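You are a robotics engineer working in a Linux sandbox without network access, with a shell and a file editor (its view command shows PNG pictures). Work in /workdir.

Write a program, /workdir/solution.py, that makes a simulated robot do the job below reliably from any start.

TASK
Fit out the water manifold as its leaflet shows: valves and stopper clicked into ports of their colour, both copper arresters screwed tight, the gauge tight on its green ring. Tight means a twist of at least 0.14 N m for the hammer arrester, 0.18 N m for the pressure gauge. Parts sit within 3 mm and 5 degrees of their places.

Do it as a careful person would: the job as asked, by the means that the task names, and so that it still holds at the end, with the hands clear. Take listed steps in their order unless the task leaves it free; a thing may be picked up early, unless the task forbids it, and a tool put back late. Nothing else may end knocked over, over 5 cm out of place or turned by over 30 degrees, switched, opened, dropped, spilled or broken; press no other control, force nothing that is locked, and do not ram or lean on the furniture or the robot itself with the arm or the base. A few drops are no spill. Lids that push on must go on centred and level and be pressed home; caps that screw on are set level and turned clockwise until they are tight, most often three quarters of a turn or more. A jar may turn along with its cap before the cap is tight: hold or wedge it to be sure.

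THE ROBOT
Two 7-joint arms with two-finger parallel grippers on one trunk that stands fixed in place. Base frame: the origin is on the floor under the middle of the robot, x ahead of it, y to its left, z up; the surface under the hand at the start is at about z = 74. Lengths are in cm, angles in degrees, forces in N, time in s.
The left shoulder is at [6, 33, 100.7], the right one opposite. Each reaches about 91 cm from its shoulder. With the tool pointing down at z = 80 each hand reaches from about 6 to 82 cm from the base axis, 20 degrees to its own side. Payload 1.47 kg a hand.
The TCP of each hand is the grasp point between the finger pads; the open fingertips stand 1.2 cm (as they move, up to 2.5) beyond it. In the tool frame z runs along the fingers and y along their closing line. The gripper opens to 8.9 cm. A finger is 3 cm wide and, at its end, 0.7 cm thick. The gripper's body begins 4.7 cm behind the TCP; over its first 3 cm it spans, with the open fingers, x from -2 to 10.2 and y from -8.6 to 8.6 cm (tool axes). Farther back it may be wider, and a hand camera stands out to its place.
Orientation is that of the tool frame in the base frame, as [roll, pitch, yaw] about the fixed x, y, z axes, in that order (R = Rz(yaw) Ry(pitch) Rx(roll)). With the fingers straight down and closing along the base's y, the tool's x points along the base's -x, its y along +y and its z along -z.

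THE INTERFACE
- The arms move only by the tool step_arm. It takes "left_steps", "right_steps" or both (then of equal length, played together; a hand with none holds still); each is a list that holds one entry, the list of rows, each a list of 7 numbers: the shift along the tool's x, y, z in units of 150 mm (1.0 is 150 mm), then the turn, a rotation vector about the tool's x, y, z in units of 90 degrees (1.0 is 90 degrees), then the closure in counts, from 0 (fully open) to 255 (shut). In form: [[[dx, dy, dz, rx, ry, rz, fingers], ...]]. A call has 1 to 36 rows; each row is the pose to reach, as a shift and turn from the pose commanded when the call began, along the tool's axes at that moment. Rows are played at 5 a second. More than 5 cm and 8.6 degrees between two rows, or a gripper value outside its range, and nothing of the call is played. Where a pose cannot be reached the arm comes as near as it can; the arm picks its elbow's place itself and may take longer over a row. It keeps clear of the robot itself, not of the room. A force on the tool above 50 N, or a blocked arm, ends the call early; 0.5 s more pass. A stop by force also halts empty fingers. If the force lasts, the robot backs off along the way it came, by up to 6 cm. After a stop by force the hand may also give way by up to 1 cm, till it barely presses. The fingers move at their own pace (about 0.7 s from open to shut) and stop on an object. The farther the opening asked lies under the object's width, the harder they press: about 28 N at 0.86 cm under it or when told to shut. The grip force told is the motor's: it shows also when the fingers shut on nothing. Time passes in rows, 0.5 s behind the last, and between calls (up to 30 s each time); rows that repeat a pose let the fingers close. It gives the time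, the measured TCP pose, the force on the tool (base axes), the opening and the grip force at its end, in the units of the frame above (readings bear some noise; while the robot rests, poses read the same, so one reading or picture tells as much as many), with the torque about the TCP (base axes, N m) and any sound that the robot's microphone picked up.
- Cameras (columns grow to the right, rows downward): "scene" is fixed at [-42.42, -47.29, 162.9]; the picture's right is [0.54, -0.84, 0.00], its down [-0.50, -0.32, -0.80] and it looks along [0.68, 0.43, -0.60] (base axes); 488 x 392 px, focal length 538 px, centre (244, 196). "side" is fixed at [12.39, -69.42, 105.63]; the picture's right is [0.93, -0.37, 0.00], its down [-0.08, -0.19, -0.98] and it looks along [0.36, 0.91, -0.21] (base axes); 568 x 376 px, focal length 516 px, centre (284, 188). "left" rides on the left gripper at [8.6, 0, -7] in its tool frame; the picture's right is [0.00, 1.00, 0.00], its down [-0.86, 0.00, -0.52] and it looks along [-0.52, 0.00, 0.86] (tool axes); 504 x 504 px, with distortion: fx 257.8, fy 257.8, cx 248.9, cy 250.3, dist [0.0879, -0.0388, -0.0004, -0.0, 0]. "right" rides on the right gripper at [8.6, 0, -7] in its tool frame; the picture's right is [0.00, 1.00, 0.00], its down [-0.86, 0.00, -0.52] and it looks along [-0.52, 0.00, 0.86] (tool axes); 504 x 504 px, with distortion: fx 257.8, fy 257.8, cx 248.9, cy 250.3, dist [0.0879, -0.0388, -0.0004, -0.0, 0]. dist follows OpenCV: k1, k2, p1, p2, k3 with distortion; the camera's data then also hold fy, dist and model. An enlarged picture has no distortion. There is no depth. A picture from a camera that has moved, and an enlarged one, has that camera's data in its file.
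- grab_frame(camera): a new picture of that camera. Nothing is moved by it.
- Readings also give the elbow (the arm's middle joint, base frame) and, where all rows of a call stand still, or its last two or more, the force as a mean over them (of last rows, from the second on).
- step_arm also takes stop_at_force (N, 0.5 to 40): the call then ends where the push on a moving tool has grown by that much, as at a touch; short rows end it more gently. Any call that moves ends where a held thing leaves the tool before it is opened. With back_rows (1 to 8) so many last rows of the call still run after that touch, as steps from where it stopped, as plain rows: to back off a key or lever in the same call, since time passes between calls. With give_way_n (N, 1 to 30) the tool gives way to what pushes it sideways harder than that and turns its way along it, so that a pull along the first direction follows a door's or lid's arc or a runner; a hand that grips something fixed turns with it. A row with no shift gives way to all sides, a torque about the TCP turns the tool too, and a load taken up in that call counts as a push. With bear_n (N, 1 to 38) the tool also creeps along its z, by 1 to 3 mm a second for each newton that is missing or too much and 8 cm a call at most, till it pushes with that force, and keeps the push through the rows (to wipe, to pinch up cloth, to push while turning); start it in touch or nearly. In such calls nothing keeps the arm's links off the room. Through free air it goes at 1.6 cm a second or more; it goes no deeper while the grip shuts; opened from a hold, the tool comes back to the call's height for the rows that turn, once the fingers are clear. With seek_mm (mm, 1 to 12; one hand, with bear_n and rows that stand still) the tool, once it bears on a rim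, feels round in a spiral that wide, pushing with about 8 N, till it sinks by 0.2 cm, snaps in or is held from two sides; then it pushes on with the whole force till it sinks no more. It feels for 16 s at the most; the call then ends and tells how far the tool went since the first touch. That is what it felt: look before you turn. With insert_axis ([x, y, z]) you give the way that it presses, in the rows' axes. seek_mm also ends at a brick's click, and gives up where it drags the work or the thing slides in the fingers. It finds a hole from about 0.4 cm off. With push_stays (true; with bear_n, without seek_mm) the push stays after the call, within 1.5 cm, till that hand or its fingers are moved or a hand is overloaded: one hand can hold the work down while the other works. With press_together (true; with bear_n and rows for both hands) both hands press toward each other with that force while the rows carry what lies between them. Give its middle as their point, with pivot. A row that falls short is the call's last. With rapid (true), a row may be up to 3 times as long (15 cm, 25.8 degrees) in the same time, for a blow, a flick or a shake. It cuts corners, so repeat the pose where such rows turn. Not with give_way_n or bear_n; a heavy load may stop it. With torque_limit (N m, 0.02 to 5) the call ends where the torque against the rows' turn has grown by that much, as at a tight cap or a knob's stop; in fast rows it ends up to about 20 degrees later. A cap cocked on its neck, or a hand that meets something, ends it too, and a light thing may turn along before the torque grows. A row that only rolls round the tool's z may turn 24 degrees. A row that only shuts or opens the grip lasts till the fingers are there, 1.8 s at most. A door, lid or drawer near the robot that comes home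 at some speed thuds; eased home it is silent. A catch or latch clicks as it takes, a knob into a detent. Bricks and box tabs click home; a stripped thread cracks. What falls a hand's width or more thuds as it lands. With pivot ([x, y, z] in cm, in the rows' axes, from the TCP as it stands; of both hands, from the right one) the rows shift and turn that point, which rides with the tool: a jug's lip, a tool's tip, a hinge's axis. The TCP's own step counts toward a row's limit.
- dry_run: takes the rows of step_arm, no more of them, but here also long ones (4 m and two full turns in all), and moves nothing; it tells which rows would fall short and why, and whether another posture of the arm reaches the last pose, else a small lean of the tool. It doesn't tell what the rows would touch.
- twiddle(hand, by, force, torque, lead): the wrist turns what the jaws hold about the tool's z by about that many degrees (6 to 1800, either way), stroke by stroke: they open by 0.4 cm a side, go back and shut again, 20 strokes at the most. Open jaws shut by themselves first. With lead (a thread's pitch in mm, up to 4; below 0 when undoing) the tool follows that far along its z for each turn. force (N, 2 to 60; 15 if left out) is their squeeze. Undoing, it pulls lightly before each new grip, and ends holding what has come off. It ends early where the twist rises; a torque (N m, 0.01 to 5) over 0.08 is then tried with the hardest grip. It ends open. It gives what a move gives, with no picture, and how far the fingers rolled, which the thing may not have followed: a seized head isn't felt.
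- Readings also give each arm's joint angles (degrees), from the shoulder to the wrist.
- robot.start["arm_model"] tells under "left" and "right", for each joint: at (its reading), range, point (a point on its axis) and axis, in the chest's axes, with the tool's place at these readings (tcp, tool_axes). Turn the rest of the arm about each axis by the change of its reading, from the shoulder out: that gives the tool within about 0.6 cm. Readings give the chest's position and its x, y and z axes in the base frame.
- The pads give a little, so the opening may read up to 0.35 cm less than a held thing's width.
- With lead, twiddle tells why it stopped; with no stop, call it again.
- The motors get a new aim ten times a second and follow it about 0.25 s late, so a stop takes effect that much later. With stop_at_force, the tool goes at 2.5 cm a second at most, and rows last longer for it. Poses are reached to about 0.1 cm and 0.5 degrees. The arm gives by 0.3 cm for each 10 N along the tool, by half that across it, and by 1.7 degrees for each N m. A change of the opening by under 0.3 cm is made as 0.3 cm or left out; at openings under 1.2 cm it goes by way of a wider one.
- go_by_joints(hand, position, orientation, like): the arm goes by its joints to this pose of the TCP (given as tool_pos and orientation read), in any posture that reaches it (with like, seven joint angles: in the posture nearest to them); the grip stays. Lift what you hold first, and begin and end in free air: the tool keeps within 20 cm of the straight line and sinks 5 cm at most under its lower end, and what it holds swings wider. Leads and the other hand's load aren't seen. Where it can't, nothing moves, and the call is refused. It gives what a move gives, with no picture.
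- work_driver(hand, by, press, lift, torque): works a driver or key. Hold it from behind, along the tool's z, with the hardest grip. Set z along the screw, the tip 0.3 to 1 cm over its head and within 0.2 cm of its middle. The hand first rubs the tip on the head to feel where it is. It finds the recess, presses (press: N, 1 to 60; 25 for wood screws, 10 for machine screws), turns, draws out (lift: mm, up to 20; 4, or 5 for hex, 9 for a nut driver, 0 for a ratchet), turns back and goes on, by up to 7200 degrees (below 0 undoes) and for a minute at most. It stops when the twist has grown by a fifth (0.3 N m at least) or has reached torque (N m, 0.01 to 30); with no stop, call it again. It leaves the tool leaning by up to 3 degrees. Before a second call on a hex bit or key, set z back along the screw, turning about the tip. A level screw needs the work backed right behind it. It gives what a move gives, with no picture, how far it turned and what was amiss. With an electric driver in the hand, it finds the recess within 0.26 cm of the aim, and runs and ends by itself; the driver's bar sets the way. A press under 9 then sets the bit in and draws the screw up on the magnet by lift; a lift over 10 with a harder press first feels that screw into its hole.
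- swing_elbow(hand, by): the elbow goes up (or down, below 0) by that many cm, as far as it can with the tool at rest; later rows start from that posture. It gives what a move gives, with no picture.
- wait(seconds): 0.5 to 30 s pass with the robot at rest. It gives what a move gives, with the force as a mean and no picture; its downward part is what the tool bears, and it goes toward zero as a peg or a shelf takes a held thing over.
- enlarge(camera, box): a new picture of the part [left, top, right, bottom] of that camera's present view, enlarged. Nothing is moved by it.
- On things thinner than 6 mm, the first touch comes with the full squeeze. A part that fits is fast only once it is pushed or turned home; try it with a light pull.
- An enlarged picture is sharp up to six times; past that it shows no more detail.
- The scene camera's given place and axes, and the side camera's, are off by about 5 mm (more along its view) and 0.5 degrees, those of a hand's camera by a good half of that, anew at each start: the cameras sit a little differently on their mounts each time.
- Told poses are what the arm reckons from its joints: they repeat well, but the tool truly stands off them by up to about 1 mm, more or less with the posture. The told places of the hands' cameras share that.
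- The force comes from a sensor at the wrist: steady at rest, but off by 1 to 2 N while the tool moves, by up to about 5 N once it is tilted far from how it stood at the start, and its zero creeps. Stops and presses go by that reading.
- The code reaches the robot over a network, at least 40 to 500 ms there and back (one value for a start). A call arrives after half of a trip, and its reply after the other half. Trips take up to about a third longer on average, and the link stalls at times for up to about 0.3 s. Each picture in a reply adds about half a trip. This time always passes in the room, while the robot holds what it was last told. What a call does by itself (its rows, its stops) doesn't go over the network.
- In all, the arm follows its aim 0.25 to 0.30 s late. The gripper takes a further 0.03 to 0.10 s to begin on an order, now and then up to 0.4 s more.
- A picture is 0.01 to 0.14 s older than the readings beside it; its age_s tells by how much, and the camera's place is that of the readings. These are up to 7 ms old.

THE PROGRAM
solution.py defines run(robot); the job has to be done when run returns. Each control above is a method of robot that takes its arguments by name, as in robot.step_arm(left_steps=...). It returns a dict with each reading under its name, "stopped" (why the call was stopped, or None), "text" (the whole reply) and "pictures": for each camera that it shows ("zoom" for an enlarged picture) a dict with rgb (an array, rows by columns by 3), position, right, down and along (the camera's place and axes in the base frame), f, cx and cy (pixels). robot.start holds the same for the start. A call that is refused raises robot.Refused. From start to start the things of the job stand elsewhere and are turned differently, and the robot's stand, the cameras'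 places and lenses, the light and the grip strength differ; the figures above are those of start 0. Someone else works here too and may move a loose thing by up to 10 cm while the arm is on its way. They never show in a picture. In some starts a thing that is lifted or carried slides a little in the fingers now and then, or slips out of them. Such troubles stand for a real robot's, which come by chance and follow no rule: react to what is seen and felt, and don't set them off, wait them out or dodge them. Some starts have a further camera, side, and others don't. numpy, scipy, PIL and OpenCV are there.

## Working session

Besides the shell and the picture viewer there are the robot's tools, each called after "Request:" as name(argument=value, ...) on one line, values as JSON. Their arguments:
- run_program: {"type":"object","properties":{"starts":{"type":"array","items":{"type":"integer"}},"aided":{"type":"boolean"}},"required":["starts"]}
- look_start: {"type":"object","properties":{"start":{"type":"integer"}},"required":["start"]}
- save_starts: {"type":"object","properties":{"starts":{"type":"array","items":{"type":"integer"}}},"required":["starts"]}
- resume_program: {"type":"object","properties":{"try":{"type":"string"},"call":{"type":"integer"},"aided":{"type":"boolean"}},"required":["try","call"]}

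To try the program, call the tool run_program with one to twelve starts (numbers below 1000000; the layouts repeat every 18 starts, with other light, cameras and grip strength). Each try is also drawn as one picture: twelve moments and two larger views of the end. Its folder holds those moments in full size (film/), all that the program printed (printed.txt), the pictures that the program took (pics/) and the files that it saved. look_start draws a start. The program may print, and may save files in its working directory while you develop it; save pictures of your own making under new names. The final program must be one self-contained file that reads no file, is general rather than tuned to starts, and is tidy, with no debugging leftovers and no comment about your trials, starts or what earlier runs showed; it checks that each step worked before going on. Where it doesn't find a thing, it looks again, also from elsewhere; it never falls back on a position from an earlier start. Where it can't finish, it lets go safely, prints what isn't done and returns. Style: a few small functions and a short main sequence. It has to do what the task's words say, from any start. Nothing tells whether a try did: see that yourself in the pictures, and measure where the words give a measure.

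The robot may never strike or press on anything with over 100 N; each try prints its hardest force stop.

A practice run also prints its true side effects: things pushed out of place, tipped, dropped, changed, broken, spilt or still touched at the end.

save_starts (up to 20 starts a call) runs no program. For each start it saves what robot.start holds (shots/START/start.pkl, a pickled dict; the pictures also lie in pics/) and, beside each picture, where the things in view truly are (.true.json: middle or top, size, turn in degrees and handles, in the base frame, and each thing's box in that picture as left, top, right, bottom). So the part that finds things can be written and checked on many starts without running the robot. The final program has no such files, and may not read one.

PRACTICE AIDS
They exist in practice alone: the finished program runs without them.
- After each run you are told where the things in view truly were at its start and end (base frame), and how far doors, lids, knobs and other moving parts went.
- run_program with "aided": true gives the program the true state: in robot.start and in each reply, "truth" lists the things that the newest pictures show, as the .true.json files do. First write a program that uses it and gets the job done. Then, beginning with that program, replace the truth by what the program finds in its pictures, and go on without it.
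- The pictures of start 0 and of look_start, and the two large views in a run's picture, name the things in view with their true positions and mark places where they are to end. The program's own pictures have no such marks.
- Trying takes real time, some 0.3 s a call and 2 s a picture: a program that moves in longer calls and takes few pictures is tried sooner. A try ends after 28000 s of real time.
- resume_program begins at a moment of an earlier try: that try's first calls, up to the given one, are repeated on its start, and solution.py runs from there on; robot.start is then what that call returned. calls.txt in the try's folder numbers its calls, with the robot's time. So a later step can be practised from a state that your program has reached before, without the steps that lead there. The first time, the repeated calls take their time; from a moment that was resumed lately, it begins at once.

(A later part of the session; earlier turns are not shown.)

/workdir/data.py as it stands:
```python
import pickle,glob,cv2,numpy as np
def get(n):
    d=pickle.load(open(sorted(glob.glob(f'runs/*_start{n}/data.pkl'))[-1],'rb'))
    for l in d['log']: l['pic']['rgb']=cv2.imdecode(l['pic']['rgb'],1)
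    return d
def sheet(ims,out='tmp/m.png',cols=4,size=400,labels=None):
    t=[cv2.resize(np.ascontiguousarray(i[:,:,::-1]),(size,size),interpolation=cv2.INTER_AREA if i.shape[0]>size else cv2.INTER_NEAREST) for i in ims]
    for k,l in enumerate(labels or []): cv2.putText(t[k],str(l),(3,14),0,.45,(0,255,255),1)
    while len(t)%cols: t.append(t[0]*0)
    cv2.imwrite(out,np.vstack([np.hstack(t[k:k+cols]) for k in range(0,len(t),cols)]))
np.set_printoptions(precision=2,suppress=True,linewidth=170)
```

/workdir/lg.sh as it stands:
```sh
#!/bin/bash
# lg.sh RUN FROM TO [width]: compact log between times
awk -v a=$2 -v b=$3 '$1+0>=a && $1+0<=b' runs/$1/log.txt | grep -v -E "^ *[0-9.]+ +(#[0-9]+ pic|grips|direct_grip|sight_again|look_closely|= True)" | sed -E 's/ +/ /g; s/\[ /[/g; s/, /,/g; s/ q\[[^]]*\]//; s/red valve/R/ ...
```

```bash
cd /workdir; ./lg.sh 023_start52 225 480 200 | grep -v -E "prior score|go_b r|^ *[0-9.]+ +fit <" | awk '!/step l .* w0.0 F.* T-?[0-9.]+ $/' | cut -c1-165 | head -90
```

```text
 225.1 = 82.72 (0.1s)
 225.1 fit R [3.4 8.15 4. ]
 227.1 #133 go_b l [-8.06 22.14 17.13] [-180.0,0.0,60.2] w0.0 dq1 
 228.5 #134 step l [-8.04 22.14 17.1 ] [-179.9,0.0,60.2] w8.84 F[0.1,0.1,0.2] T-0.01 
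 230.2 #136 go_b l [-17.58 24.76 17.16] [179.8,0.0,89.9] w8.84 dq5 
 233.3 #138 go_b l [-29.41 0.3 17.13] [-179.8,0.2,30.2] w8.84 dq1 
 234.6 #140 go_b l [-32.29 -9.27 15.16] [-179.8,-15.2,0.1] w8.84 dq8 
 234.6 = <R [-25.46 -0.56 1.3 ] [0.24 0.97 0.02] 0.72 err[0.05 0.07 0.01] tilt89/90> (1.4s)
 234.6 = [80]<left c31 [-25.8 -1.96 2.93] yaw-14 tilt0 w4.7/6.1> (0.4s)
 234.6 = <left c111 [-25.27 0.2 3.71] yaw-104 tilt45 w2.8/3.2> (0.4s)
 234.6 pick <left c111 [-25.27 0.2 3.71] yaw-104 tilt45 w2.8/3.2> <R [-25.46 -0.56 1.3 ] [0.24 0.97 0.02] 0.72 err[0.05 0.07 0.01] tilt89/90>
 238.1 #142 step l [-32.27 -9.24 15.18] [-179.9,-15.2,0.2] w3.23 F[0.2,0.1,0.1] T-0.01 
 242.8 #143 go_b l [-25.26 0.25 14.24] [-179.9,-44.9,-103.6] w3.23 dq2 
 247.8 #145 step l [-25.25 0.21 3.78] [-179.9,-44.9,-103.6] w3.23 F[-0.5,0.2,0.4] T0.05 saf6 
 248.8 #146 step l [-25.28 0.22 3.74] [180.0,-44.9,-103.6] w2.64 F[-0.2,0.1,0.6] T0.01 
 251.1 #147 step l [-25.23 0.15 5.7 ] [-179.9,-44.9,-103.6] w2.64 F[-0.1,0.2,-0.3] T0.0 saf12 
 252.4 #148 step l [-25.28 0.23 14.16] [-179.9,-44.8,-103.5] w0.0 F[0.4,0.3,0.2] T-0.04 stopped in row 4 (left hand): the held thing left the tool 
 252.4 PRINT R,attempt 1: the R slipped out of the fingers
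 252.4 seated <R [3.4 8.15 7.78] [0. 0. 1.] 1.00 err[-0. -5.18 -0.03] tilt0/1> 0.90
 254.2 #149 go_b l [-2.18 18.01 18.76] [-179.9,-30.0,-60.1] w0.0 dq1 thud
 255.7 #150 step l [-2.21 18.01 18.75] [179.9,-30.0,-60.0] w8.88 F[-0.2,0.1,0.3] T0.01 
 257.4 #152 go_b l [-0.91 8.14 22.1 ] [180.0,0.0,-59.8] w8.88 dq0 
 257.4 = False (0.5s)
 257.4 scan [-25.28 0.23 14.16]
 259.6 #154 go_b l [-16.61 -0.11 21.57] [-179.7,0.0,-120.0] w8.88 dq2 
 261.3 #156 go_b l [-26.43 13.53 19.6 ] [179.9,-15.1,-120.0] w8.88 dq5 
 261.3 scan [-25.28 0.23 14.16] False
 263.7 #158 go_b l [-26.42 13.52 19.6 ] [179.8,-15.1,-120.0] w8.88 dq5 
 266.1 #160 go_b l [-16.6 0.02 21.57] [-179.9,0.0,-119.8] w8.88 dq4 
 266.1 scan [-21. -0. 1.3] False
 269.9 #163 go_b l [-22.13 13.17 19.65] [-179.9,-14.9,-120.2] w8.88 dq2 
 269.9 scan [-21. 14. 1.3] False
 272.9 #165 go_b l [-25.54 21.47 21.57] [-179.9,-0.3,-120.1] w8.88 dq3 
 275.2 #167 go_b l [-12.13 20.42 19.63] [-179.9,-15.0,-90.1] w8.88 dq0 
 275.2 scan [-21. -14. 1.3] False
 277.7 #169 go_b l [-14.72 -3.09 18.21] [179.9,-29.7,-120.1] w8.88 dq1 
 280.1 #171 go_b l [-21.23 -14.13 21.64] [-180.0,0.0,-150.0] w8.88 dq2 
 280.1 scan [-21. 28. 1.3] False
 284.4 #173 go_b l [-13.59 23.47 21.65] [-179.9,0.0,-150.1] w8.88 dq1 
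 286.1 #175 go_b l [-24.75 25.96 21.65] [-179.9,15.0,-150.1] w8.88 dq1 
 291.6 #177 go_b l [-17.3 25.62 11.04] [179.8,-45.0,30.1] w8.88 dq1 
 295.4 #179 go_b l [-7.19 27.17 15.14] [179.8,-14.9,59.9] w8.88 dq1 
 295.4 = <R [-9.38 35.47 1.42] [0.63 -0.77 0.02] 0.74 err[-0.02 -0.01 0.13] tilt89/90> (1.3s)
 295.4 = [12]<left c24 [-9.15 35.18 3.23] yaw-51 tilt-35 w2.8/4.2> (0.2s)
 295.4 = <left c31 [-8.95 34.94 3.15] yaw129 tilt45 w2.8/4.2> (0.3s)
 295.4 pick <left c31 [-8.95 34.94 3.15] yaw129 tilt45 w2.8/4.2> <R [-9.38 35.47 1.42] [0.63 -0.77 0.02] 0.74 err[-0.02 -0.01 0.13] tilt89/90>
 298.2 #181 step l [-7.23 27.12 15.14] [179.8,-14.9,59.9] w4.22 F[0.2,0.3,-0.2] T-0.01 
 300.2 #182 go_b l [-7.78 29.79 14.22] [-173.5,-29.1,97.1] w4.19 dq2 
 301.6 #183 go_b l [-8.93 34.89 13.6 ] [179.7,-45.0,129.8] w4.19 dq2 
 306.8 #185 step l [-8.98 34.93 3.11] [179.7,-45.0,129.7] w4.19 F[0.3,0.1,0.3] T0.02 saf6 
 308.0 #186 step l [-8.97 34.93 3.13] [179.7,-45.0,129.7] w2.64 F[0.2,-0.4,0.3] T-0.02 
 309.4 #187 step l [-8.95 34.93 5.17] [179.7,-44.9,129.7] w2.64 F[0.3,-0.2,-0.4] T0.0 saf12 
 311.0 #188 step l [-8.97 34.91 13.6 ] [179.8,-45.0,129.7] w2.64 F[0.7,0.2,-0.2] T0.06 
 311.0 insert left <R [3.4 8.15 7.78] [0. 0. 1.] 1.00 err[-0. -5.18 -0.03] tilt0/1>
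 313.0 #189 go_b l [0.32 17.27 20.14] [-174.7,8.7,101.3] w2.64 dq0 
 314.6 #190 go_b l [3.47 9.9 19.52] [179.8,44.1,89.8] w2.64 dq1 
 314.6 sight_held left
 317.0 HELD prior <R [3.46 8.18 18.82] [-0. 0. 1.] 1.00 err[0.06 0.14 0.22] tilt0/1> seen <R [3.46 7.8 18.62] [-0. -0.03 1. ] 1.00 err[0.06 -0.18 0.02] tilt2/1>
 325.2 #195 step l [3.4 10.1 9.69] [180.0,45.7,89.7] w2.64 F[-0.2,0.1,0.6] T-0.01 saf4 STOP 
 335.7 #196 step l [3.36 10.2 9.02] [177.6,47.2,86.5] w2.64 F[1.8,-0.6,-0.2] T-0.01 {'bear_n': 8,'seek_mm': 5} row 2 (left hand): it sank and bears again,or is held 
 336.7 #197 step l [3.36 10.2 9.02] [177.6,47.1,86.5] w4.03 F[0.2,-0.1,0.3] T-0.03 
 338.4 #198 step l [3.34 10.25 19.5 ] [177.6,47.1,86.6] w4.03 F[0.1,-0.2,0.2] T-0.02 
 338.4 fasten <R [3.4 8.15 7.78] [0. 0. 1.] 1.00 err[0.1 -0.08 -0.53] tilt0/3>
 338.4 press [3.4 8.15 8.67] 35
 341.7 #200 go_b l [4.28 8.12 22.33] [-180.0,-15.0,-0.1] w0.0 dq0 
 346.8 #201 step l [4.29 8.07 12. ] [-180.0,-15.0,0.1] w0.0 F[0.7,-0.7,1.2] T0.0 saf3 STOP 
 367.9 #226 step l [4.7 7.82 11.94] [179.5,-16.9,0.1] w0.0 F[-0.3,-0.2,2.4] T-0.02 stopped in row 1 (left hand): the arm was blocked 
 367.9 PRINT !! 226 step_arm stopped in row 1 (left hand): the arm was blocked; the commanded pose is now the measured one None
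 373.8 = 83.16 (0.3s)
 373.8 = False (0.3s)
 373.8 PRINT R,attempt 2: it is not home
 375.0 #233 go_b l [-3.14 0.68 20.11] [179.9,-15.0,-0.1] w0.0 dq0 
 376.4 #234 step l [-3.13 0.69 20.11] [179.9,-15.0,-0.1] w8.88 F[0.2,0.0,0.1] T-0.01 
 377.8 #236 go_b l [-3.06 15.56 20.12] [179.8,-15.1,0.0] w8.88 dq1 
 377.8 = <R [3.5 8.19 8.16] [0.01 -0.01 1. ] 0.75 err[0.09 0.08 -0.14] tilt1/1> (1.2s)
 377.8 = [99]<left c2 [3.42 8.06 8.81] yaw60 tilt15 w2.8/4.2> (1.2s)
 377.8 = <left c2 [3.42 8.06 8.81] yaw60 tilt15 w2.8/4.2> (0.1s)
 377.8 pick <left c2 [3.42 8.06 8.81] yaw60 tilt15 w2.8/4.2> <R [3.5 8.19 8.16] [0.01 -0.01 1. ] 0.75 err[0.09 0.08 -0.14] tilt1/1>
 381.4 #238 step l [-3.01 15.55 20.13] [179.9,-15.0,-0.1] w4.19 F[0.1,0.1,-0.2] T-0.02 
 383.6 #239 go_b l [3.42 7.97 19.19] [-179.9,-14.8,60.1] w4.19 dq1 
 388.7 #241 step l [3.45 8.03 8.76] [180.0,-14.8,60.1] w4.19 F[-0.2,-0.1,0.1] T-0.01 saf6 
 390.3 #242 step l [3.42 8.05 8.81] [180.0,-14.9,60.1] w2.84 F[-0.3,0.4,0.4] T0.0 
 391.7 #243 step l [3.43 8.05 10.77] [180.0,-14.8,60.1] w2.84 F[0.2,0.3,-0.6] T0.0 saf12 
 393.2 #244 step l [3.37 8.01 19.26] [180.0,-14.8,60.1] w2.84 F[0.2,0.3,-1.0] T0.0 
 393.2 insert left <R [3.4 8.15 7.78] [0. 0. 1.] 1.00 err[-0. -5.18 -0.03] tilt0/1>
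 393.2 sight_held left
 396.2 HELD prior <R [3.45 8.14 18.61] [-0. -0. 1.] 1.00 err[0.05 0.02 -0.1 ] tilt0/2> seen <R [3.45 8.14 18.61] [-0. -0. 1.] 1.00 err[0.05 0.02 -0.1 ] tilt0/2>
 404.8 #249 step l [3.41 8.05 9.46] [180.0,-14.9,60.1] w2.84 F[0.2,0.1,0.7] T0.0 saf4 STOP 
 414.6 #250 step l [3.22 8.08 8.84] [178.5,-15.2,60.4] w2.81 F[-0.5,0.5,1.3] T-0.04 {'bear_n': 8,'seek_mm': 5} row 2 (left hand): it sank and bears again,or is held 
 415.6 #251 step l [3.22 8.08 8.83] [178.6,-15.2,60.4] w4.22 F[0.1,0.3,0.1] T-0.01 
```

```bash
cd /workdir; ./lg.sh 023_start52 346 368 120 | awk 'NR%2==0' | cut -c1-100; echo; ./lg.sh 023_start52 418 640 200 | grep -v -E "prior score|go_b r|^ *[0-9.]+ +fit <" | awk '!/step l .* w0.0 F.* T-?[0-9.]+ $/ || NR%5==0' | grep -v -E "go_b|w8.8" | cut -c1-140 | head -60; grep -E "stock|origin" runs/023_start37/log.txt | cut -c1-140; cat pp.py
```

```text
 347.6 #202 step l [4.31 8.07 12. ] [179.9,-15.0,0.1] w0.0 F[0.1,-0.2,3.2] T0.0 
 349.2 #204 step l [4.32 8.06 11.99] [179.9,-15.3,0.1] w0.0 F[0.1,-0.5,6.0] T0.01 
 350.9 #206 step l [4.34 8.02 11.99] [179.8,-15.4,0.1] w0.0 F[0.4,-0.7,7.5] T0.0 
 352.6 #208 step l [4.49 7.96 11.98] [179.8,-15.6,0.1] w0.0 F[1.2,-0.9,10.5] T0.01 
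 354.2 #210 step l [4.54 7.97 11.95] [179.7,-15.8,0.1] w0.0 F[0.4,-0.8,13.2] T0.0 
 355.8 #212 step l [4.56 7.96 11.93] [179.7,-15.9,0.1] w0.0 F[-0.3,-0.9,16.2] T0.0 
 357.5 #214 step l [4.57 7.94 11.92] [179.6,-16.1,0.1] w0.0 F[-0.4,-1.1,18.4] T0.0 
 359.1 #216 step l [4.59 7.87 11.89] [179.7,-16.2,0.2] w0.0 F[-1.4,-0.3,21.2] T0.01 
 360.8 #218 step l [4.62 7.85 11.88] [179.6,-16.3,0.1] w0.0 F[-2.0,-0.6,24.1] T-0.02 
 362.4 #220 step l [4.62 7.82 11.86] [179.6,-16.6,0.1] w0.0 F[-1.2,-0.8,27.0] T0.0 
 364.1 #222 step l [4.64 7.82 11.84] [179.6,-16.8,0.1] w0.0 F[-1.2,-0.6,29.9] T-0.02 
 365.7 #224 step l [4.64 7.82 11.83] [179.5,-17.0,0.1] w0.0 F[-1.0,-0.8,32.3] T-0.01 
 367.9 #226 step l [4.7 7.82 11.94] [179.5,-16.9,0.1] w0.0 F[-0.3,-0.2,2.4] T-0.02 stopped in row 1 

 426.0 #255 step l [4.33 8.1 12. ] [-179.9,-14.9,0.0] w0.0 F[0.4,0.0,1.1] T-0.01 saf3 STOP 
 427.6 #257 step l [4.3 8.11 12. ] [180.0,-15.1,0.0] w0.0 F[0.2,0.2,4.4] T-0.02 
 431.8 #262 step l [4.5 8.03 11.98] [180.0,-15.5,0.1] w0.0 F[0.4,0.7,10.7] T-0.01 
 435.9 #267 step l [4.57 8.04 11.95] [179.8,-15.8,0.0] w0.0 F[-1.2,0.2,17.8] T-0.03 
 440.0 #272 step l [4.61 8. 11.91] [179.8,-16.3,0.0] w0.0 F[-1.8,0.8,24.7] T-0.04 
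 444.1 #277 step l [4.63 8. 11.89] [179.7,-16.7,0.0] w0.0 F[-2.5,0.6,32.3] T-0.05 
 448.2 #281 step l [3.74 8.29 18.8 ] [-180.0,-15.0,0.0] w0.0 F[0.5,-0.1,0.6] T0.0 snap
 448.2 = 83.11 (0.2s)
 448.2 = False (0.2s)
 448.2 PRINT R,attempt 3: it is not home
 452.5 = <R [3.4 8.23 7.73] [-0.01 0.03 1. ] 0.75 err[0.11 0.05 -0.07] tilt2/2> (1.2s)
 452.5 = [115]<left c0 [3.4 8.23 8.41] yaw45 tilt0 w2.8/4.2> (1.3s)
 452.5 = <left c0 [3.4 8.23 8.41] yaw45 tilt0 w2.8/4.2> (0.0s)
 452.5 pick <left c0 [3.4 8.23 8.41] yaw45 tilt0 w2.8/4.2> <R [3.4 8.23 7.73] [-0.01 0.03 1. ] 0.75 err[0.11 0.05 -0.07] tilt2/2>
 456.2 #287 step l [-3.04 15.55 20.15] [-179.9,-14.9,0.0] w4.19 F[0.3,-0.1,0.3] T-0.01 
 464.3 #290 step l [3.34 8.25 8.39] [-179.8,-0.1,44.8] w4.19 F[0.3,0.4,0.4] T-0.01 saf6 
 465.3 #291 step l [3.34 8.25 8.4 ] [-179.8,-0.1,44.8] w2.64 F[0.1,0.1,0.7] T-0.01 
 466.6 #292 step l [3.36 8.24 8.56] [-179.8,-0.1,44.8] w2.64 F[-0.8,0.4,2.3] T-0.02 saf12 w STOP 
 466.6 PRINT R,attempt 4: the R did not come free
 467.6 #293 step l [3.35 8.24 8.45] [-179.8,-0.1,44.8] w3.53 F[0.3,0.3,0.3] T0.0 
 469.2 #294 step l [3.37 8.35 18.91] [-179.8,-0.1,44.8] w3.53 F[-0.1,0.3,0.2] T0.01 
 469.2 seated <R [3.4 8.15 7.78] [0. 0. 1.] 1.00 err[0.1 0.02 -0.23] tilt0/1> 0.90
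 473.6 fasten <R [3.4 8.15 7.78] [0. 0. 1.] 1.00 err[0.1 0.02 -0.23] tilt0/1>
 473.6 press [3.4 8.15 8.67] 35
 482.8 #302 step l [4.3 8.17 11.62] [180.0,-15.0,-0.1] w0.0 F[0.2,0.3,0.8] T-0.01 saf3 STOP 
 486.1 #306 step l [4.33 8.17 11.61] [179.9,-15.2,-0.1] w0.0 F[-0.5,0.4,7.1] T-0.02 
 490.3 #311 step l [4.43 8.17 11.5 ] [179.9,-15.4,-0.1] w0.0 F[-2.3,0.5,13.3] T0.0 
 494.4 #316 step l [4.41 8.17 11.5 ] [179.8,-15.9,0.0] w0.0 F[-3.1,1.0,20.0] T-0.02 
 498.6 #321 step l [4.38 8.17 11.46] [179.7,-16.3,0.0] w0.0 F[-3.7,1.3,27.9] T-0.03 
 502.7 #326 step l [4.28 8.17 11.47] [179.6,-16.8,0.0] w0.0 F[-4.2,1.8,34.6] T-0.02 
 505.1 = 82.71 (0.2s)
 505.1 fit R [3.4 -2.25 4. ]
 505.1 scan [3.42 8.41 18.34] False
 509.1 scan [7. 14. 1.3] False
 513.0 scan [7. -0. 1.3] False
 515.5 scan [-7. 14. 1.3] False
 519.6 scan [-7. 0. 1.3] False
 523.9 scan [7. 28. 1.3] False
 528.9 scan [7. -14. 1.3] False
 533.1 scan [-7. 28. 1.3] False
 537.9 scan [-7. -14. 1.3] False
 543.9 scan [7. -28. 1.3] False
 548.6 scan [-7. -28. 1.3] False
 554.1 scan [-21. 14. 1.3] False
 559.8 scan [-21. -0. 1.3] False
 564.3 scan [-21. 28. 1.3] False
 570.0 scan [-21. -14. 1.3] False
 574.8 scan [7. -42. 1.3] False
 583.5 scan [-7. -42. 1.3] False
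 592.3 scan [-21. -28. 1.3] False
 596.6 scan [-21. -42. 1.3] False
 601.7 scan [3.42 8.41 18.34] True
 609.0 scan [7. 14. 1.3] True
 623.3 scan [7. -0. 1.3] True
 634.3 scan [-7. 14. 1.3] True
  48.0  = origin [56.02  9.71 73.99] 0.42768050383957446 [array([ 0.38, -0.32, -0.06, -0.07,  0.74, -0.02]), array([-0.21,  0.72, -0.06,  0.
 116.7    stock <gauge [-21.79 -20.38   3.44] [-0.01  0.05  1.  ] 0.71 err[ 0.1  -0.09  0.07] tilt3/0>
 116.7    stock <ring [-14.27 -18.15   0.39] [ 0.01 -0.01  1.  ] 0.91 err[-0.01 -0.05 -0.01] tilt1/0>
 116.7    stock <arrester [ -7.99 -24.55   1.24] [-0.88  0.47 -0.01] 0.83 err[ 0.08 -0.01 -0.06] tilt90/90>
 116.7    stock <blue valve [-21.83 -10.83   1.62] [0.78 0.59 0.23] 0.73 err[-0.05 -0.03 -0.02] tilt77/78>
 116.7    stock <red valve [-24.57  14.7    1.43] [0.11 0.99 0.03] 0.72 err[-0.01 -0.11  0.08] tilt89/90>
 116.7    stock <blue valve [-13.59  34.77   1.44] [ 0.81  0.59 -0.01] 0.67 err[-0.09  0.03  0.05] tilt91/90>
 116.7    stock <arrester [-14.73  -8.21   4.84] [0.02 0.02 1.  ] 0.67 err[-0.07 -0.13  0.06] tilt2/0>
 116.7    stock <red valve [-17.44  23.18   1.4 ] [-0.95  0.31 -0.01] 0.65 err[ 0.07 -0.2   0.11] tilt91/90>
 116.7    stock <blue valve [-2.32 26.49  1.52] [-0.76  0.65  0.05] 0.62 err[0.09 0.04 0.05] tilt87/90>
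 116.7    stock <red valve [-11.07  14.36   1.57] [-0.97 -0.25 -0.02] 0.61 err[ 0.04 -0.06  0.1 ] tilt91/91>
 116.7    stock <blue valve [ -9.29 -10.98   2.28] [-1.   -0.05  0.03] 0.59 err[-0.05 -0.06  0.04] tilt89/90>
 116.7    stock <stopper [-5.12 31.4   1.27] [ 0.93 -0.36  0.04] 0.52 err[-0.07 -0.15  0.03] tilt87/90>
"""pp.py run_dir picnumbers... -> tmp/m.png"""
import sys,glob,cv2,re
from data import sheet
r=sys.argv[1]; F=sorted(glob.glob(f'runs/{r}/pics/*_zoom.png'),key=lambda f:int(re.findall(r'(\d+)_zoom',f)[0]))
ns=[int(a) for a in sys.argv[2:]]
sheet([cv2.imread(F[n-1])[:,:,::-1] for n in ns],cols=min(4,len(ns)),size=340,labels=ns)
```

```bash
cd /workdir; awk '$1>601 && $1<670' runs/023_start37/log.txt | grep -E "pic|look_closely|= |prior" | cut -c1-130 | awk '/look_closely/{n=5} n>0{print; n--}'; awk '$1>604 && $1<610' runs/023_start30/log.txt | grep pic;  awk '$1>787 && $1<794' runs/023_start33/log.txt | grep pic; cat data.py | head -40
```

```text
 601.9   look_closely  <stopper [-5.12 31.4   1.27] [ 0.93 -0.36  0.04] 0.52 err[-0.07 -0.15  0.03] tilt87/90> False
 606.8    #339 pic79 left
 609.0    #341 pic80 left
 609.0      prior score [0.43] [array([0.38]), array([0.48])]
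 609.0      prior score [0.45] [array([0.42]), array([0.48])]
 668.0   look_closely  <stopper [-5.14 31.5   1.27] [ 0.95 -0.32 -0.02] 0.52 err[-0.1  -0.08  0.08] tilt91/90> False
 607.2    #370 pic115 left
 609.1    #372 pic116 left
 609.1    #373 pic117 left
 791.2    #443 pic158 left
 793.5    #445 pic159 left
 793.5    #446 pic160 left
import pickle,glob,cv2,numpy as np
def get(n):
    d=pickle.load(open(sorted(glob.glob(f'runs/*_start{n}/data.pkl'))[-1],'rb'))
    for l in d['log']: l['pic']['rgb']=cv2.imdecode(l['pic']['rgb'],1)
    return d
def sheet(ims,out='tmp/m.png',cols=4,size=400,labels=None):
    t=[cv2.resize(np.ascontiguousarray(i[:,:,::-1]),(size,size),interpolation=cv2.INTER_AREA if i.shape[0]>size else cv2.INTER_NEAREST) for i in ims]
    for k,l in enumerate(labels or []): cv2.putText(t[k],str(l),(3,14),0,.45,(0,255,255),1)
    while len(t)%cols: t.append(t[0]*0)
    cv2.imwrite(out,np.vstack([np.hstack(t[k:k+cols]) for k in range(0,len(t),cols)]))
np.set_printoptions(precision=2,suppress=True,linewidth=170)
```

```bash
cd /workdir; cat > pm.py <<'E'
"""pm.py run:pic ... -> tmp/m.png"""
import sys,glob,cv2,re
from data import sheet
ims=[]
for a in sys.argv[1:]:
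    r,n=a.split(':'); F=sorted(glob.glob(f'runs/{r}/pics/*_zoom.png'),key=lambda f:int(re.findall(r'(\d+)_zoom',f)[0])); ims.append(cv2.imread(F[int(n)-1])[:,:,::-1])
sheet(ims,cols=min(4,len(ims)),size=340,labels=[a[4:] for a in sys.argv[1:]])
E
python pm.py 023_start37:79 023_start37:80 023_start30:115 023_start30:116 023_start33:158 023_start33:159 023_start30:117 023_start33:160; ls runs/023_start37/pics | sed -n 1,6p; cat runs/023_start37/pics/$(ls runs/023_start37/pics | grep zoom.json | head -1); cat t14.py
```

```text
000_left.json
000_left.png
000_right.json
000_right.png
000_scene.json
000_scene.png
{"position": [34.35, 17.18, 112.2], "right": [0.0006, 1.0, -0.0006], "down": [0.8561, -0.0002, 0.5168], "along": [0.5168, -0.0008, -0.8561], "f": 265.8, "cx": 248.5, "cy": 249.6, "age_s": 0.03}"""stopper/gauge scores, true and phantom, on run-016 data"""
from t6 import *
import os
if os.environ.get('PATCH'): exec(open(os.environ['PATCH']).read())
ims=[]
for n in map(int,sys.argv[1:]):
    d,b,arms=setup(n); out=[]; ph=[]
    for what,R in (('tile',10.5),('part',6)):
        L=[l for l in d['log'] if l['tag'][0]==what]; key=lambda l:(tuple(l['tag'][2]) if what=='part' else l['tag'],l['hand'])
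        for tag in dict.fromkeys(map(key,L)):
            g=[l for l in L if key(l)==tag][:2]
            if len(g)<2: continue
            c=np.array(tag[0]) if what=='part' else b.place(np.array([*tag[0][1:],1.3]))
            vs=[View(l['pic'],arms[l['hand']].col,arms[l['hand']].eye_error) for l in g]
            for kind,name in ((STOPPER,'blanking stopper'),(GAUGE,'pressure gauge')):
                t=[t for t in d['truth'] if t['name']==name][0]; found=False
                for p in search(kind,vs,b,c,R,False):
                    e=mid(p)-t['centre']
                    if np.linalg.norm(e)<1.2:
                        found=True; out.append(f"{kind.name[0]}{what[0]} {p.score:.2f} e{np.linalg.norm(e):.2f} t{np.degrees(np.arccos(p.axis[2])):.0f}")
                        if kind is STOPPER and what=='part' and np.hypot(*(c-t['centre'])[:2])<1: ims+=[draw(v,[p]) for v in vs]
                    else:
                        o=min(d['truth'],key=lambda t:np.linalg.norm(mid(p)-t['centre'])); on=o['name'][:5] if np.linalg.norm(mid(p)-o['centre'])<3 else b.local(p.head).round(0)
                        ph.append(f"{kind.name[0]}{what[0]}{p.score:.2f}@{on}")
                if not found and np.abs(c-t['centre'])[:2].max()<R-3.5: out.append(f'{kind.name[0]}{what[0]} MISSED')
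    print(n,' | '.join(sorted(out))); print('   ph',' '.join(ph))
sheet(ims[:18],cols=6,size=260)
```

View /workdir/tmp/m.png

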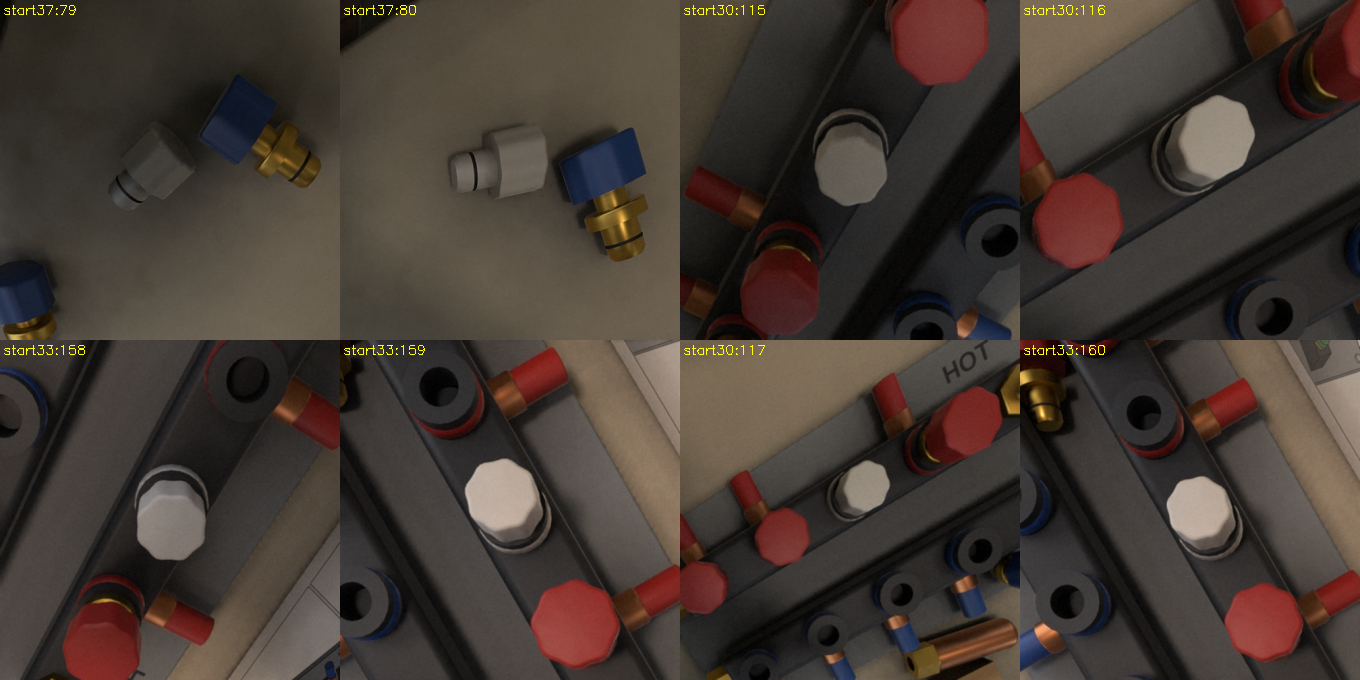

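```bash
cd /workdir; ls; wc -l src/*; cat build.sh; cat src/a_model.py
```

```text
__pycache__
build.sh
d1.py
data.pkl
data.py
dev.py
devlog.py
devstress.py
e1.py
e2.py
fake.py
held.py
hp.py
lg.sh
lib0.py
lst.py
mem.py
mont.py
pics
pm.py
pp.py
presses.py
runs
scr.py
seeks.py
shots
solution.py
src
start0
sub.py
t1.py
t10.py
t11.py
t12.py
t13.py
t14.py
t2.py
t3.py
t4.py
t5.py
t6.py
t7.py
t8.py
t9.py
tmp
  258 src/a_model.py
  280 src/b_arm.py
  187 src/c_see.py
  157 src/d_parts.py
  144 src/e_plan.py
  325 src/f_run.py
 1351 total
#!/bin/bash
cd /workdir; cat src/[a-z]_*.py > solution.py; [ "$1" = final ] || cat devlog.py >> solution.py; [ "$1" = stress ] && cat devstress.py >> solution.py; python -m py_compile solution.py; wc -l solution.py
"""Fits out the water manifold in the order of its leaflet.

Lengths are in cm and angles in degrees. Places on the bench are given in the manifold's own frame: its
origin lies under the middle of the plate, x runs from the cold bar to the hot one, and z is up.
"""
from collections import Counter, namedtuple
from contextlib import suppress
from dataclasses import dataclass
from itertools import product

import cv2
import numpy as np
from scipy.optimize import least_squares
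from scipy.spatial.transform import Rotation


class Trouble(Exception):
    """A step did not work as planned."""


class Defeat(Exception):
    """The job can't be finished."""


# ---------------------------------------------------------------- geometry

UP = np.array([0.0, 0.0, 1.0])


def unit(v):
    return v / np.linalg.norm(v, axis=-1, keepdims=True)


def level(yaw):
    """The level direction at this bearing."""
    yaw = np.radians(yaw)
    return np.stack([np.cos(yaw), np.sin(yaw), 0 * yaw], -1)


def bearing(v):
    return np.degrees(np.arctan2(v[..., 1], v[..., 0]))


def turned(yaw):
    return Rotation.from_euler("z", yaw, degrees=True).as_matrix()


def hand_axes(yaw, tilt):
    """Tool axes with x toward yaw, the jaws level, and the camera's side lifted by tilt."""
    yaw, tilt = np.broadcast_arrays(yaw, np.radians(tilt))
    out, cos, sin = level(yaw), np.cos(tilt)[..., None], np.sin(tilt)[..., None]
    x, z = out * cos + UP * sin, out * sin - UP * cos
    return np.stack([x, np.cross(z, x), z], -1)


def placed(points, place, axes):
    """The points as each of these poses carries them."""
    return points @ np.swapaxes(axes, -1, -2) + place[..., None, :]


def grid(*ranges):
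    return np.stack(np.meshgrid(*ranges, indexing="ij"), -1).reshape(-1, len(ranges)).astype(float)


def box_points(x, y, z, step):
    """Points on the faces of a box with these spans."""
    points = grid(*(np.linspace(a, b, int(np.ceil((b - a) / step)) + 1) for a, b in (x, y, z)))
    return points[((points == points.min(0)) | (points == points.max(0))).any(1)]


def circle(radius, height, count):
    """Points round the z axis, and the way that the circle runs at each."""
    yaw = (np.arange(count) + 0.5) * 360 / count
    return radius * level(yaw) + height * UP, level(yaw + 90)


# ---------------------------------------------------------------- the hand

OPEN, FINGERTIP, PAD_HALF, LIMB_RADIUS = 8.88, 2.45, 1.55, 6.0
GIVE = np.array([0.014, 0.014, 0])  # cm for each N of side force
FINGER = np.vstack([box_points((-PAD_HALF, PAD_HALF), (0, 0.7), (-1.6, FINGERTIP), 0.7),
                    box_points((-0.8, 0.8), (1.35, 1.35), (-1.6, 1.35), 0.8)])
KNUCKLE = np.array([[x, y, z] for x in (-1.8, 0, 1.8) for y, z in ((1.6, -2.3), (3.3, -4), (4.9, -5))])
PALM_AND_CAMERA = np.vstack([box_points((-2.4, 2.4), (-5.2, 5.2), (-4.7, -4.7), 2),
                             box_points((-3.8, 3.8), (-5.2, 5.2), (-15, -8.5), 3.5),
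                             box_points((-5.5, -5.5), (-3, 3), (-12, -8.4), 2),
                             box_points((8, 10.8), (-1.3, 1.3), (-9.8, -6.5), 1.7),
                             box_points((5, 7), (-1.3, 1.3), (-11, -11), 2)])


def retraction(opening):
    """How far the fingertips draw back as the jaws open."""
    return np.interp(opening, [4, 5, 7, 8.9], [0, 0.12, 0.5, 1.2])


def hand_points(opening):
    """Points on the fingers, and on the rest of the hand, in the tool frame."""
    shift, mirror = [0, opening / 2, -retraction(opening)], [1, -1, 1]
    finger, knuckle = FINGER + shift, np.minimum(KNUCKLE + shift, 8.6)
    return np.vstack([finger, finger * mirror]), np.vstack([knuckle, knuckle * mirror, PALM_AND_CAMERA])


# ---------------------------------------------------------------- the parts

@dataclass(eq=False)
class Kind:
    """A sort of part, as a stack of cylinders (radius, top, tint) from its tip up. The last one is its head."""
    name: str
    stack: list
    hold: float  # how far from its tip it is gripped
    entry: float  # how far its tip goes from the first touch to its seat
    twist: float = 0.0  # N m, at which it counts as tight
    bore: float = 0.0
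    lean: float = 90.0  # the tilt at which it lies when it has tipped onto its stem
    outlines: tuple = None

    def __post_init__(self):
        self.radius, self.length, self.tint = self.stack[-1]
        lows = [0] + [top for _, top, _ in self.stack]
        self.cylinders = [(radius, low, top, tint) for low, (radius, top, tint) in zip(lows, self.stack)]
        self.middle = (lows[-2] + self.length) / 2


def stem(tint):
    return [(0.7, 0.62, tint), (0.73, 0.82, None), (0.7, 1.58, tint)]


RED, BLUE = (Kind(f"{tint} valve", stem("brass") + [(1.12, 2.15, "brass"), (0.55, 2.88, "brass"), (1.4, 4.67, tint)],
                  hold=3.85, entry=1.6, lean=78) for tint in ("red", "blue"))
STOPPER = Kind("stopper", stem("pale") + [(1.22, 3.4, "pale")], hold=2.9, entry=1.6)
RING = Kind("ring", [(1.33, 0.8, "green")], hold=0.4, entry=1.55, bore=0.64)
ARRESTER = Kind("arrester", [(1.28, 1.75, "brass"), (1.24, 7.8, "copper")], hold=5.3, entry=1.55, twist=0.14)
GAUGE = Kind("gauge", [(1.25, 1.25, "brass"), (0.6, 2.35, "brass"), (2.17, 4.4, "pale")], hold=3.4, entry=0.75, twist=0.18)

HINT, SURE = 0.48, 0.58


@dataclass(eq=False)
class Part:
    """A part somewhere: the middle of its head, its axis from tip to head, and how well pictures bear it out."""
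    kind: Kind
    head: np.ndarray
    axis: np.ndarray
    score: float = 1.0

    def at(self, height):
        """The point of its axis that far from the tip."""
        return self.head + np.multiply.outer(np.subtract(height, self.kind.middle), self.axis)

    def moved(self, place, axes):
        return Part(self.kind, place + axes @ self.head, axes @ self.axis)

    def pinched(self, place, axes):
        """The part in the frame of a tool at that pose, as the jaws centre it."""
        head, axis, flat = (self.head - place) @ axes, self.axis @ axes, [1, 0, 1]
        return Part(self.kind, head * flat, unit(axis * flat)) if abs(axis[1]) < 0.5 else Part(self.kind, head, axis)

    def hull(self):
        """Points round its ends and its middle."""
        corners = grid((-1, 1), (-1, 1), (-1, 1)) * self.kind.radius
        around = corners - np.outer(corners @ self.axis, self.axis)
        return np.vstack([point + around for point in self.at(np.linspace(0, self.kind.length, 3))])

    def crowds(self, other):
        """Whether the other part's head would be partly inside this part."""
        offset = other.head - self.at(0)
        height, radial = offset @ self.axis, np.linalg.norm(np.cross(offset, self.axis))
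        distance = min(max(radial - radius, low - height, height - top) for radius, low, top, _ in self.kind.cylinders)
        return distance < 0.65 * min(other.kind.radius, other.kind.length - other.kind.middle)

    def solids(self):
        upright, lying = abs(self.axis[2]), np.hypot(*self.axis[:2])
        for radius, low, top, _ in self.kind.cylinders:
            half = (top - low) / 2
            yield Solid(self.at(low + half) + (half * upright + radius * lying) * UP, bearing(self.axis),
                        (half * lying, radius * (1 - upright)), radius * upright, self)


# ---------------------------------------------------------------- the bench

Solid = namedtuple("Solid", "top yaw half rounding owner", defaults=[None])
BENCH_Z = 74.0
FRONT_X, WALL_Y = -28.0, 39.7
LEAFLET_X, LEAFLET_LEAN, LEAFLET_TOP = 9.5, 0.7, 26.5
PLATE_HALF, BLOCK_HALF, BLOCK_TOP = (8.4, 17.8), (5.0, 11.2), 2.1
COLD, HOT, PORT_YS = -3.4, 3.4, (-2.25, 2.95, 8.15, 13.35)
PORT_RADIUS, BORE_RADIUS, PORT_TOP = 1.36, 0.72, 5.6
PORTS = grid((COLD, HOT), PORT_YS, [4.0])
STUDS = np.array([[COLD, -13.35, 4.6], [HOT, -8.05, 4.6], [COLD, -8.05, 4.6]])
PIPES = {"blue": grid([-7.3], PORT_YS, [2.4]), "red": grid([7.3], np.delete(PORT_YS, 1), [2.4])}
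FIXTURES = ([((0, 0, 0.8), PLATE_HALF, 0), ((COLD, -0.05, 4), (1.6, 15.55), 0), ((HOT, 2.6, 4), (1.6, 12.9), 0)]
            + [(screw, (0, 0), 0.5) for screw in grid((-7.3, 7.3), (-16.7, 16.7), [1.15])]
            + [((x, 16.5, 3.5), (1.15, 1), 0) for x in (COLD, HOT)]
            + [((0.92 * x, y, 3.15), (1.75, 0.75), 0) for pipes in PIPES.values() for x, y, _ in pipes]
            + [((x, y, PORT_TOP), (0, 0), 1.4) for x, y, _ in PORTS]
            + [((x, y, z + up), (0, 0), radius) for x, y, z in STUDS for up, radius in ((0, 1.35), (1.55, 0.55))])
LEAFLET = ([(RED, port) for port in PORTS[[7, 6, 4]]] + [(STOPPER, PORTS[5])] + [(BLUE, port) for port in PORTS[3::-1]]
           + [(RING, STUDS[0]), (ARRESTER, STUDS[1]), (ARRESTER, STUDS[2]), (GAUGE, STUDS[0] + RING.length * UP)])


class Bench:
    """The manifold's frame, the parts, and all else that the arms must keep clear of."""

    def __init__(self):
        self.origin, self.yaw, self.block, self.columns = None, 0.0, [], []
        self.loose, self.fitted, self.failures = [], [], []

    def place(self, local):
        return self.origin + local @ turned(self.yaw).T

    def local(self, points):
        return (points - self.origin) @ turned(self.yaw)

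    def on_plate(self, points, margin=0.0):
        return (np.abs(self.local(points)[..., :2]) < np.add(PLATE_HALF, margin)).all(-1)

    def parts(self):
        """The parts whose places are certain."""
        return [part for part in self.loose if part.score > SURE] + self.fitted

    def missing(self):
        """The kinds of which not all parts are accounted for."""
        return Counter(kind for kind, _ in LEAFLET) - Counter(part.kind for part in self.parts())

    def solids(self):
        tops = self.place(np.array([top for top, _, _ in FIXTURES]))
        fixtures = [Solid(top, self.yaw, half, rounding) for top, (_, half, rounding) in zip(tops, FIXTURES)]
        return fixtures + self.block + self.columns + [solid for part in self.parts() for solid in part.solids()]

    def room_gap(self, points, steep=1):
        """Each point's distance from the bench top, the wall, and the leaflet, which stands behind all parts."""
        x, y, z = np.moveaxis(self.local(points), -1, 0)
        foot = max([LEAFLET_X] + [self.local(part.head)[0] + 1 for part in self.parts()])
        leaflet = np.maximum((foot + LEAFLET_LEAN * z - x) / np.hypot(1, LEAFLET_LEAN), z - LEAFLET_TOP)
        return np.minimum(np.minimum(steep * z, WALL_Y - y), leaflet)

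    def gap(self, points, skip=None, steep=1, cap=2.0):
        """The least distance of each set of points from anything, up to cap. All things reach down to the bench.

        Heights count steep times, and the part skip is left out."""
        flat = points.reshape(-1, 3)
        gaps = np.minimum(self.room_gap(flat, steep), cap)
        x, y, z = columns = np.ascontiguousarray(flat.T, np.float32)
        low, high = columns.min(1), columns.max(1)
        for top, yaw, half, rounding, owner in self.solids():
            reach = np.hypot(*half) + rounding + cap
            if (top > low - reach).all() and (top < high + reach)[:2].all() and not (skip and owner is skip):
                near = np.flatnonzero((z < top[2] + cap) & (np.abs(x - top[0]) < reach) & (np.abs(y - top[1]) < reach))
                offset = (flat[near] - top) @ turned(yaw)
                outside = np.abs(offset[:, :2]) - half
                beside = np.hypot(*np.maximum(outside, 0).T) + np.minimum(outside.max(1), 0) - rounding
                gaps[near] = np.minimum(gaps[near], np.maximum(beside, steep * offset[:, 2]))
        return gaps.reshape(points.shape[:-1]).min(-1)

    def hand_gap(self, place, axes, opening, skip=None):
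        """The room round the hand at each pose; its body is given more than its fingers."""
        fingers, body = (placed(points, place, axes) for points in hand_points(opening))
        return np.minimum(self.gap(fingers, skip, steep=3, cap=0.8), self.gap(body, skip, cap=1.2) - 0.4)
```

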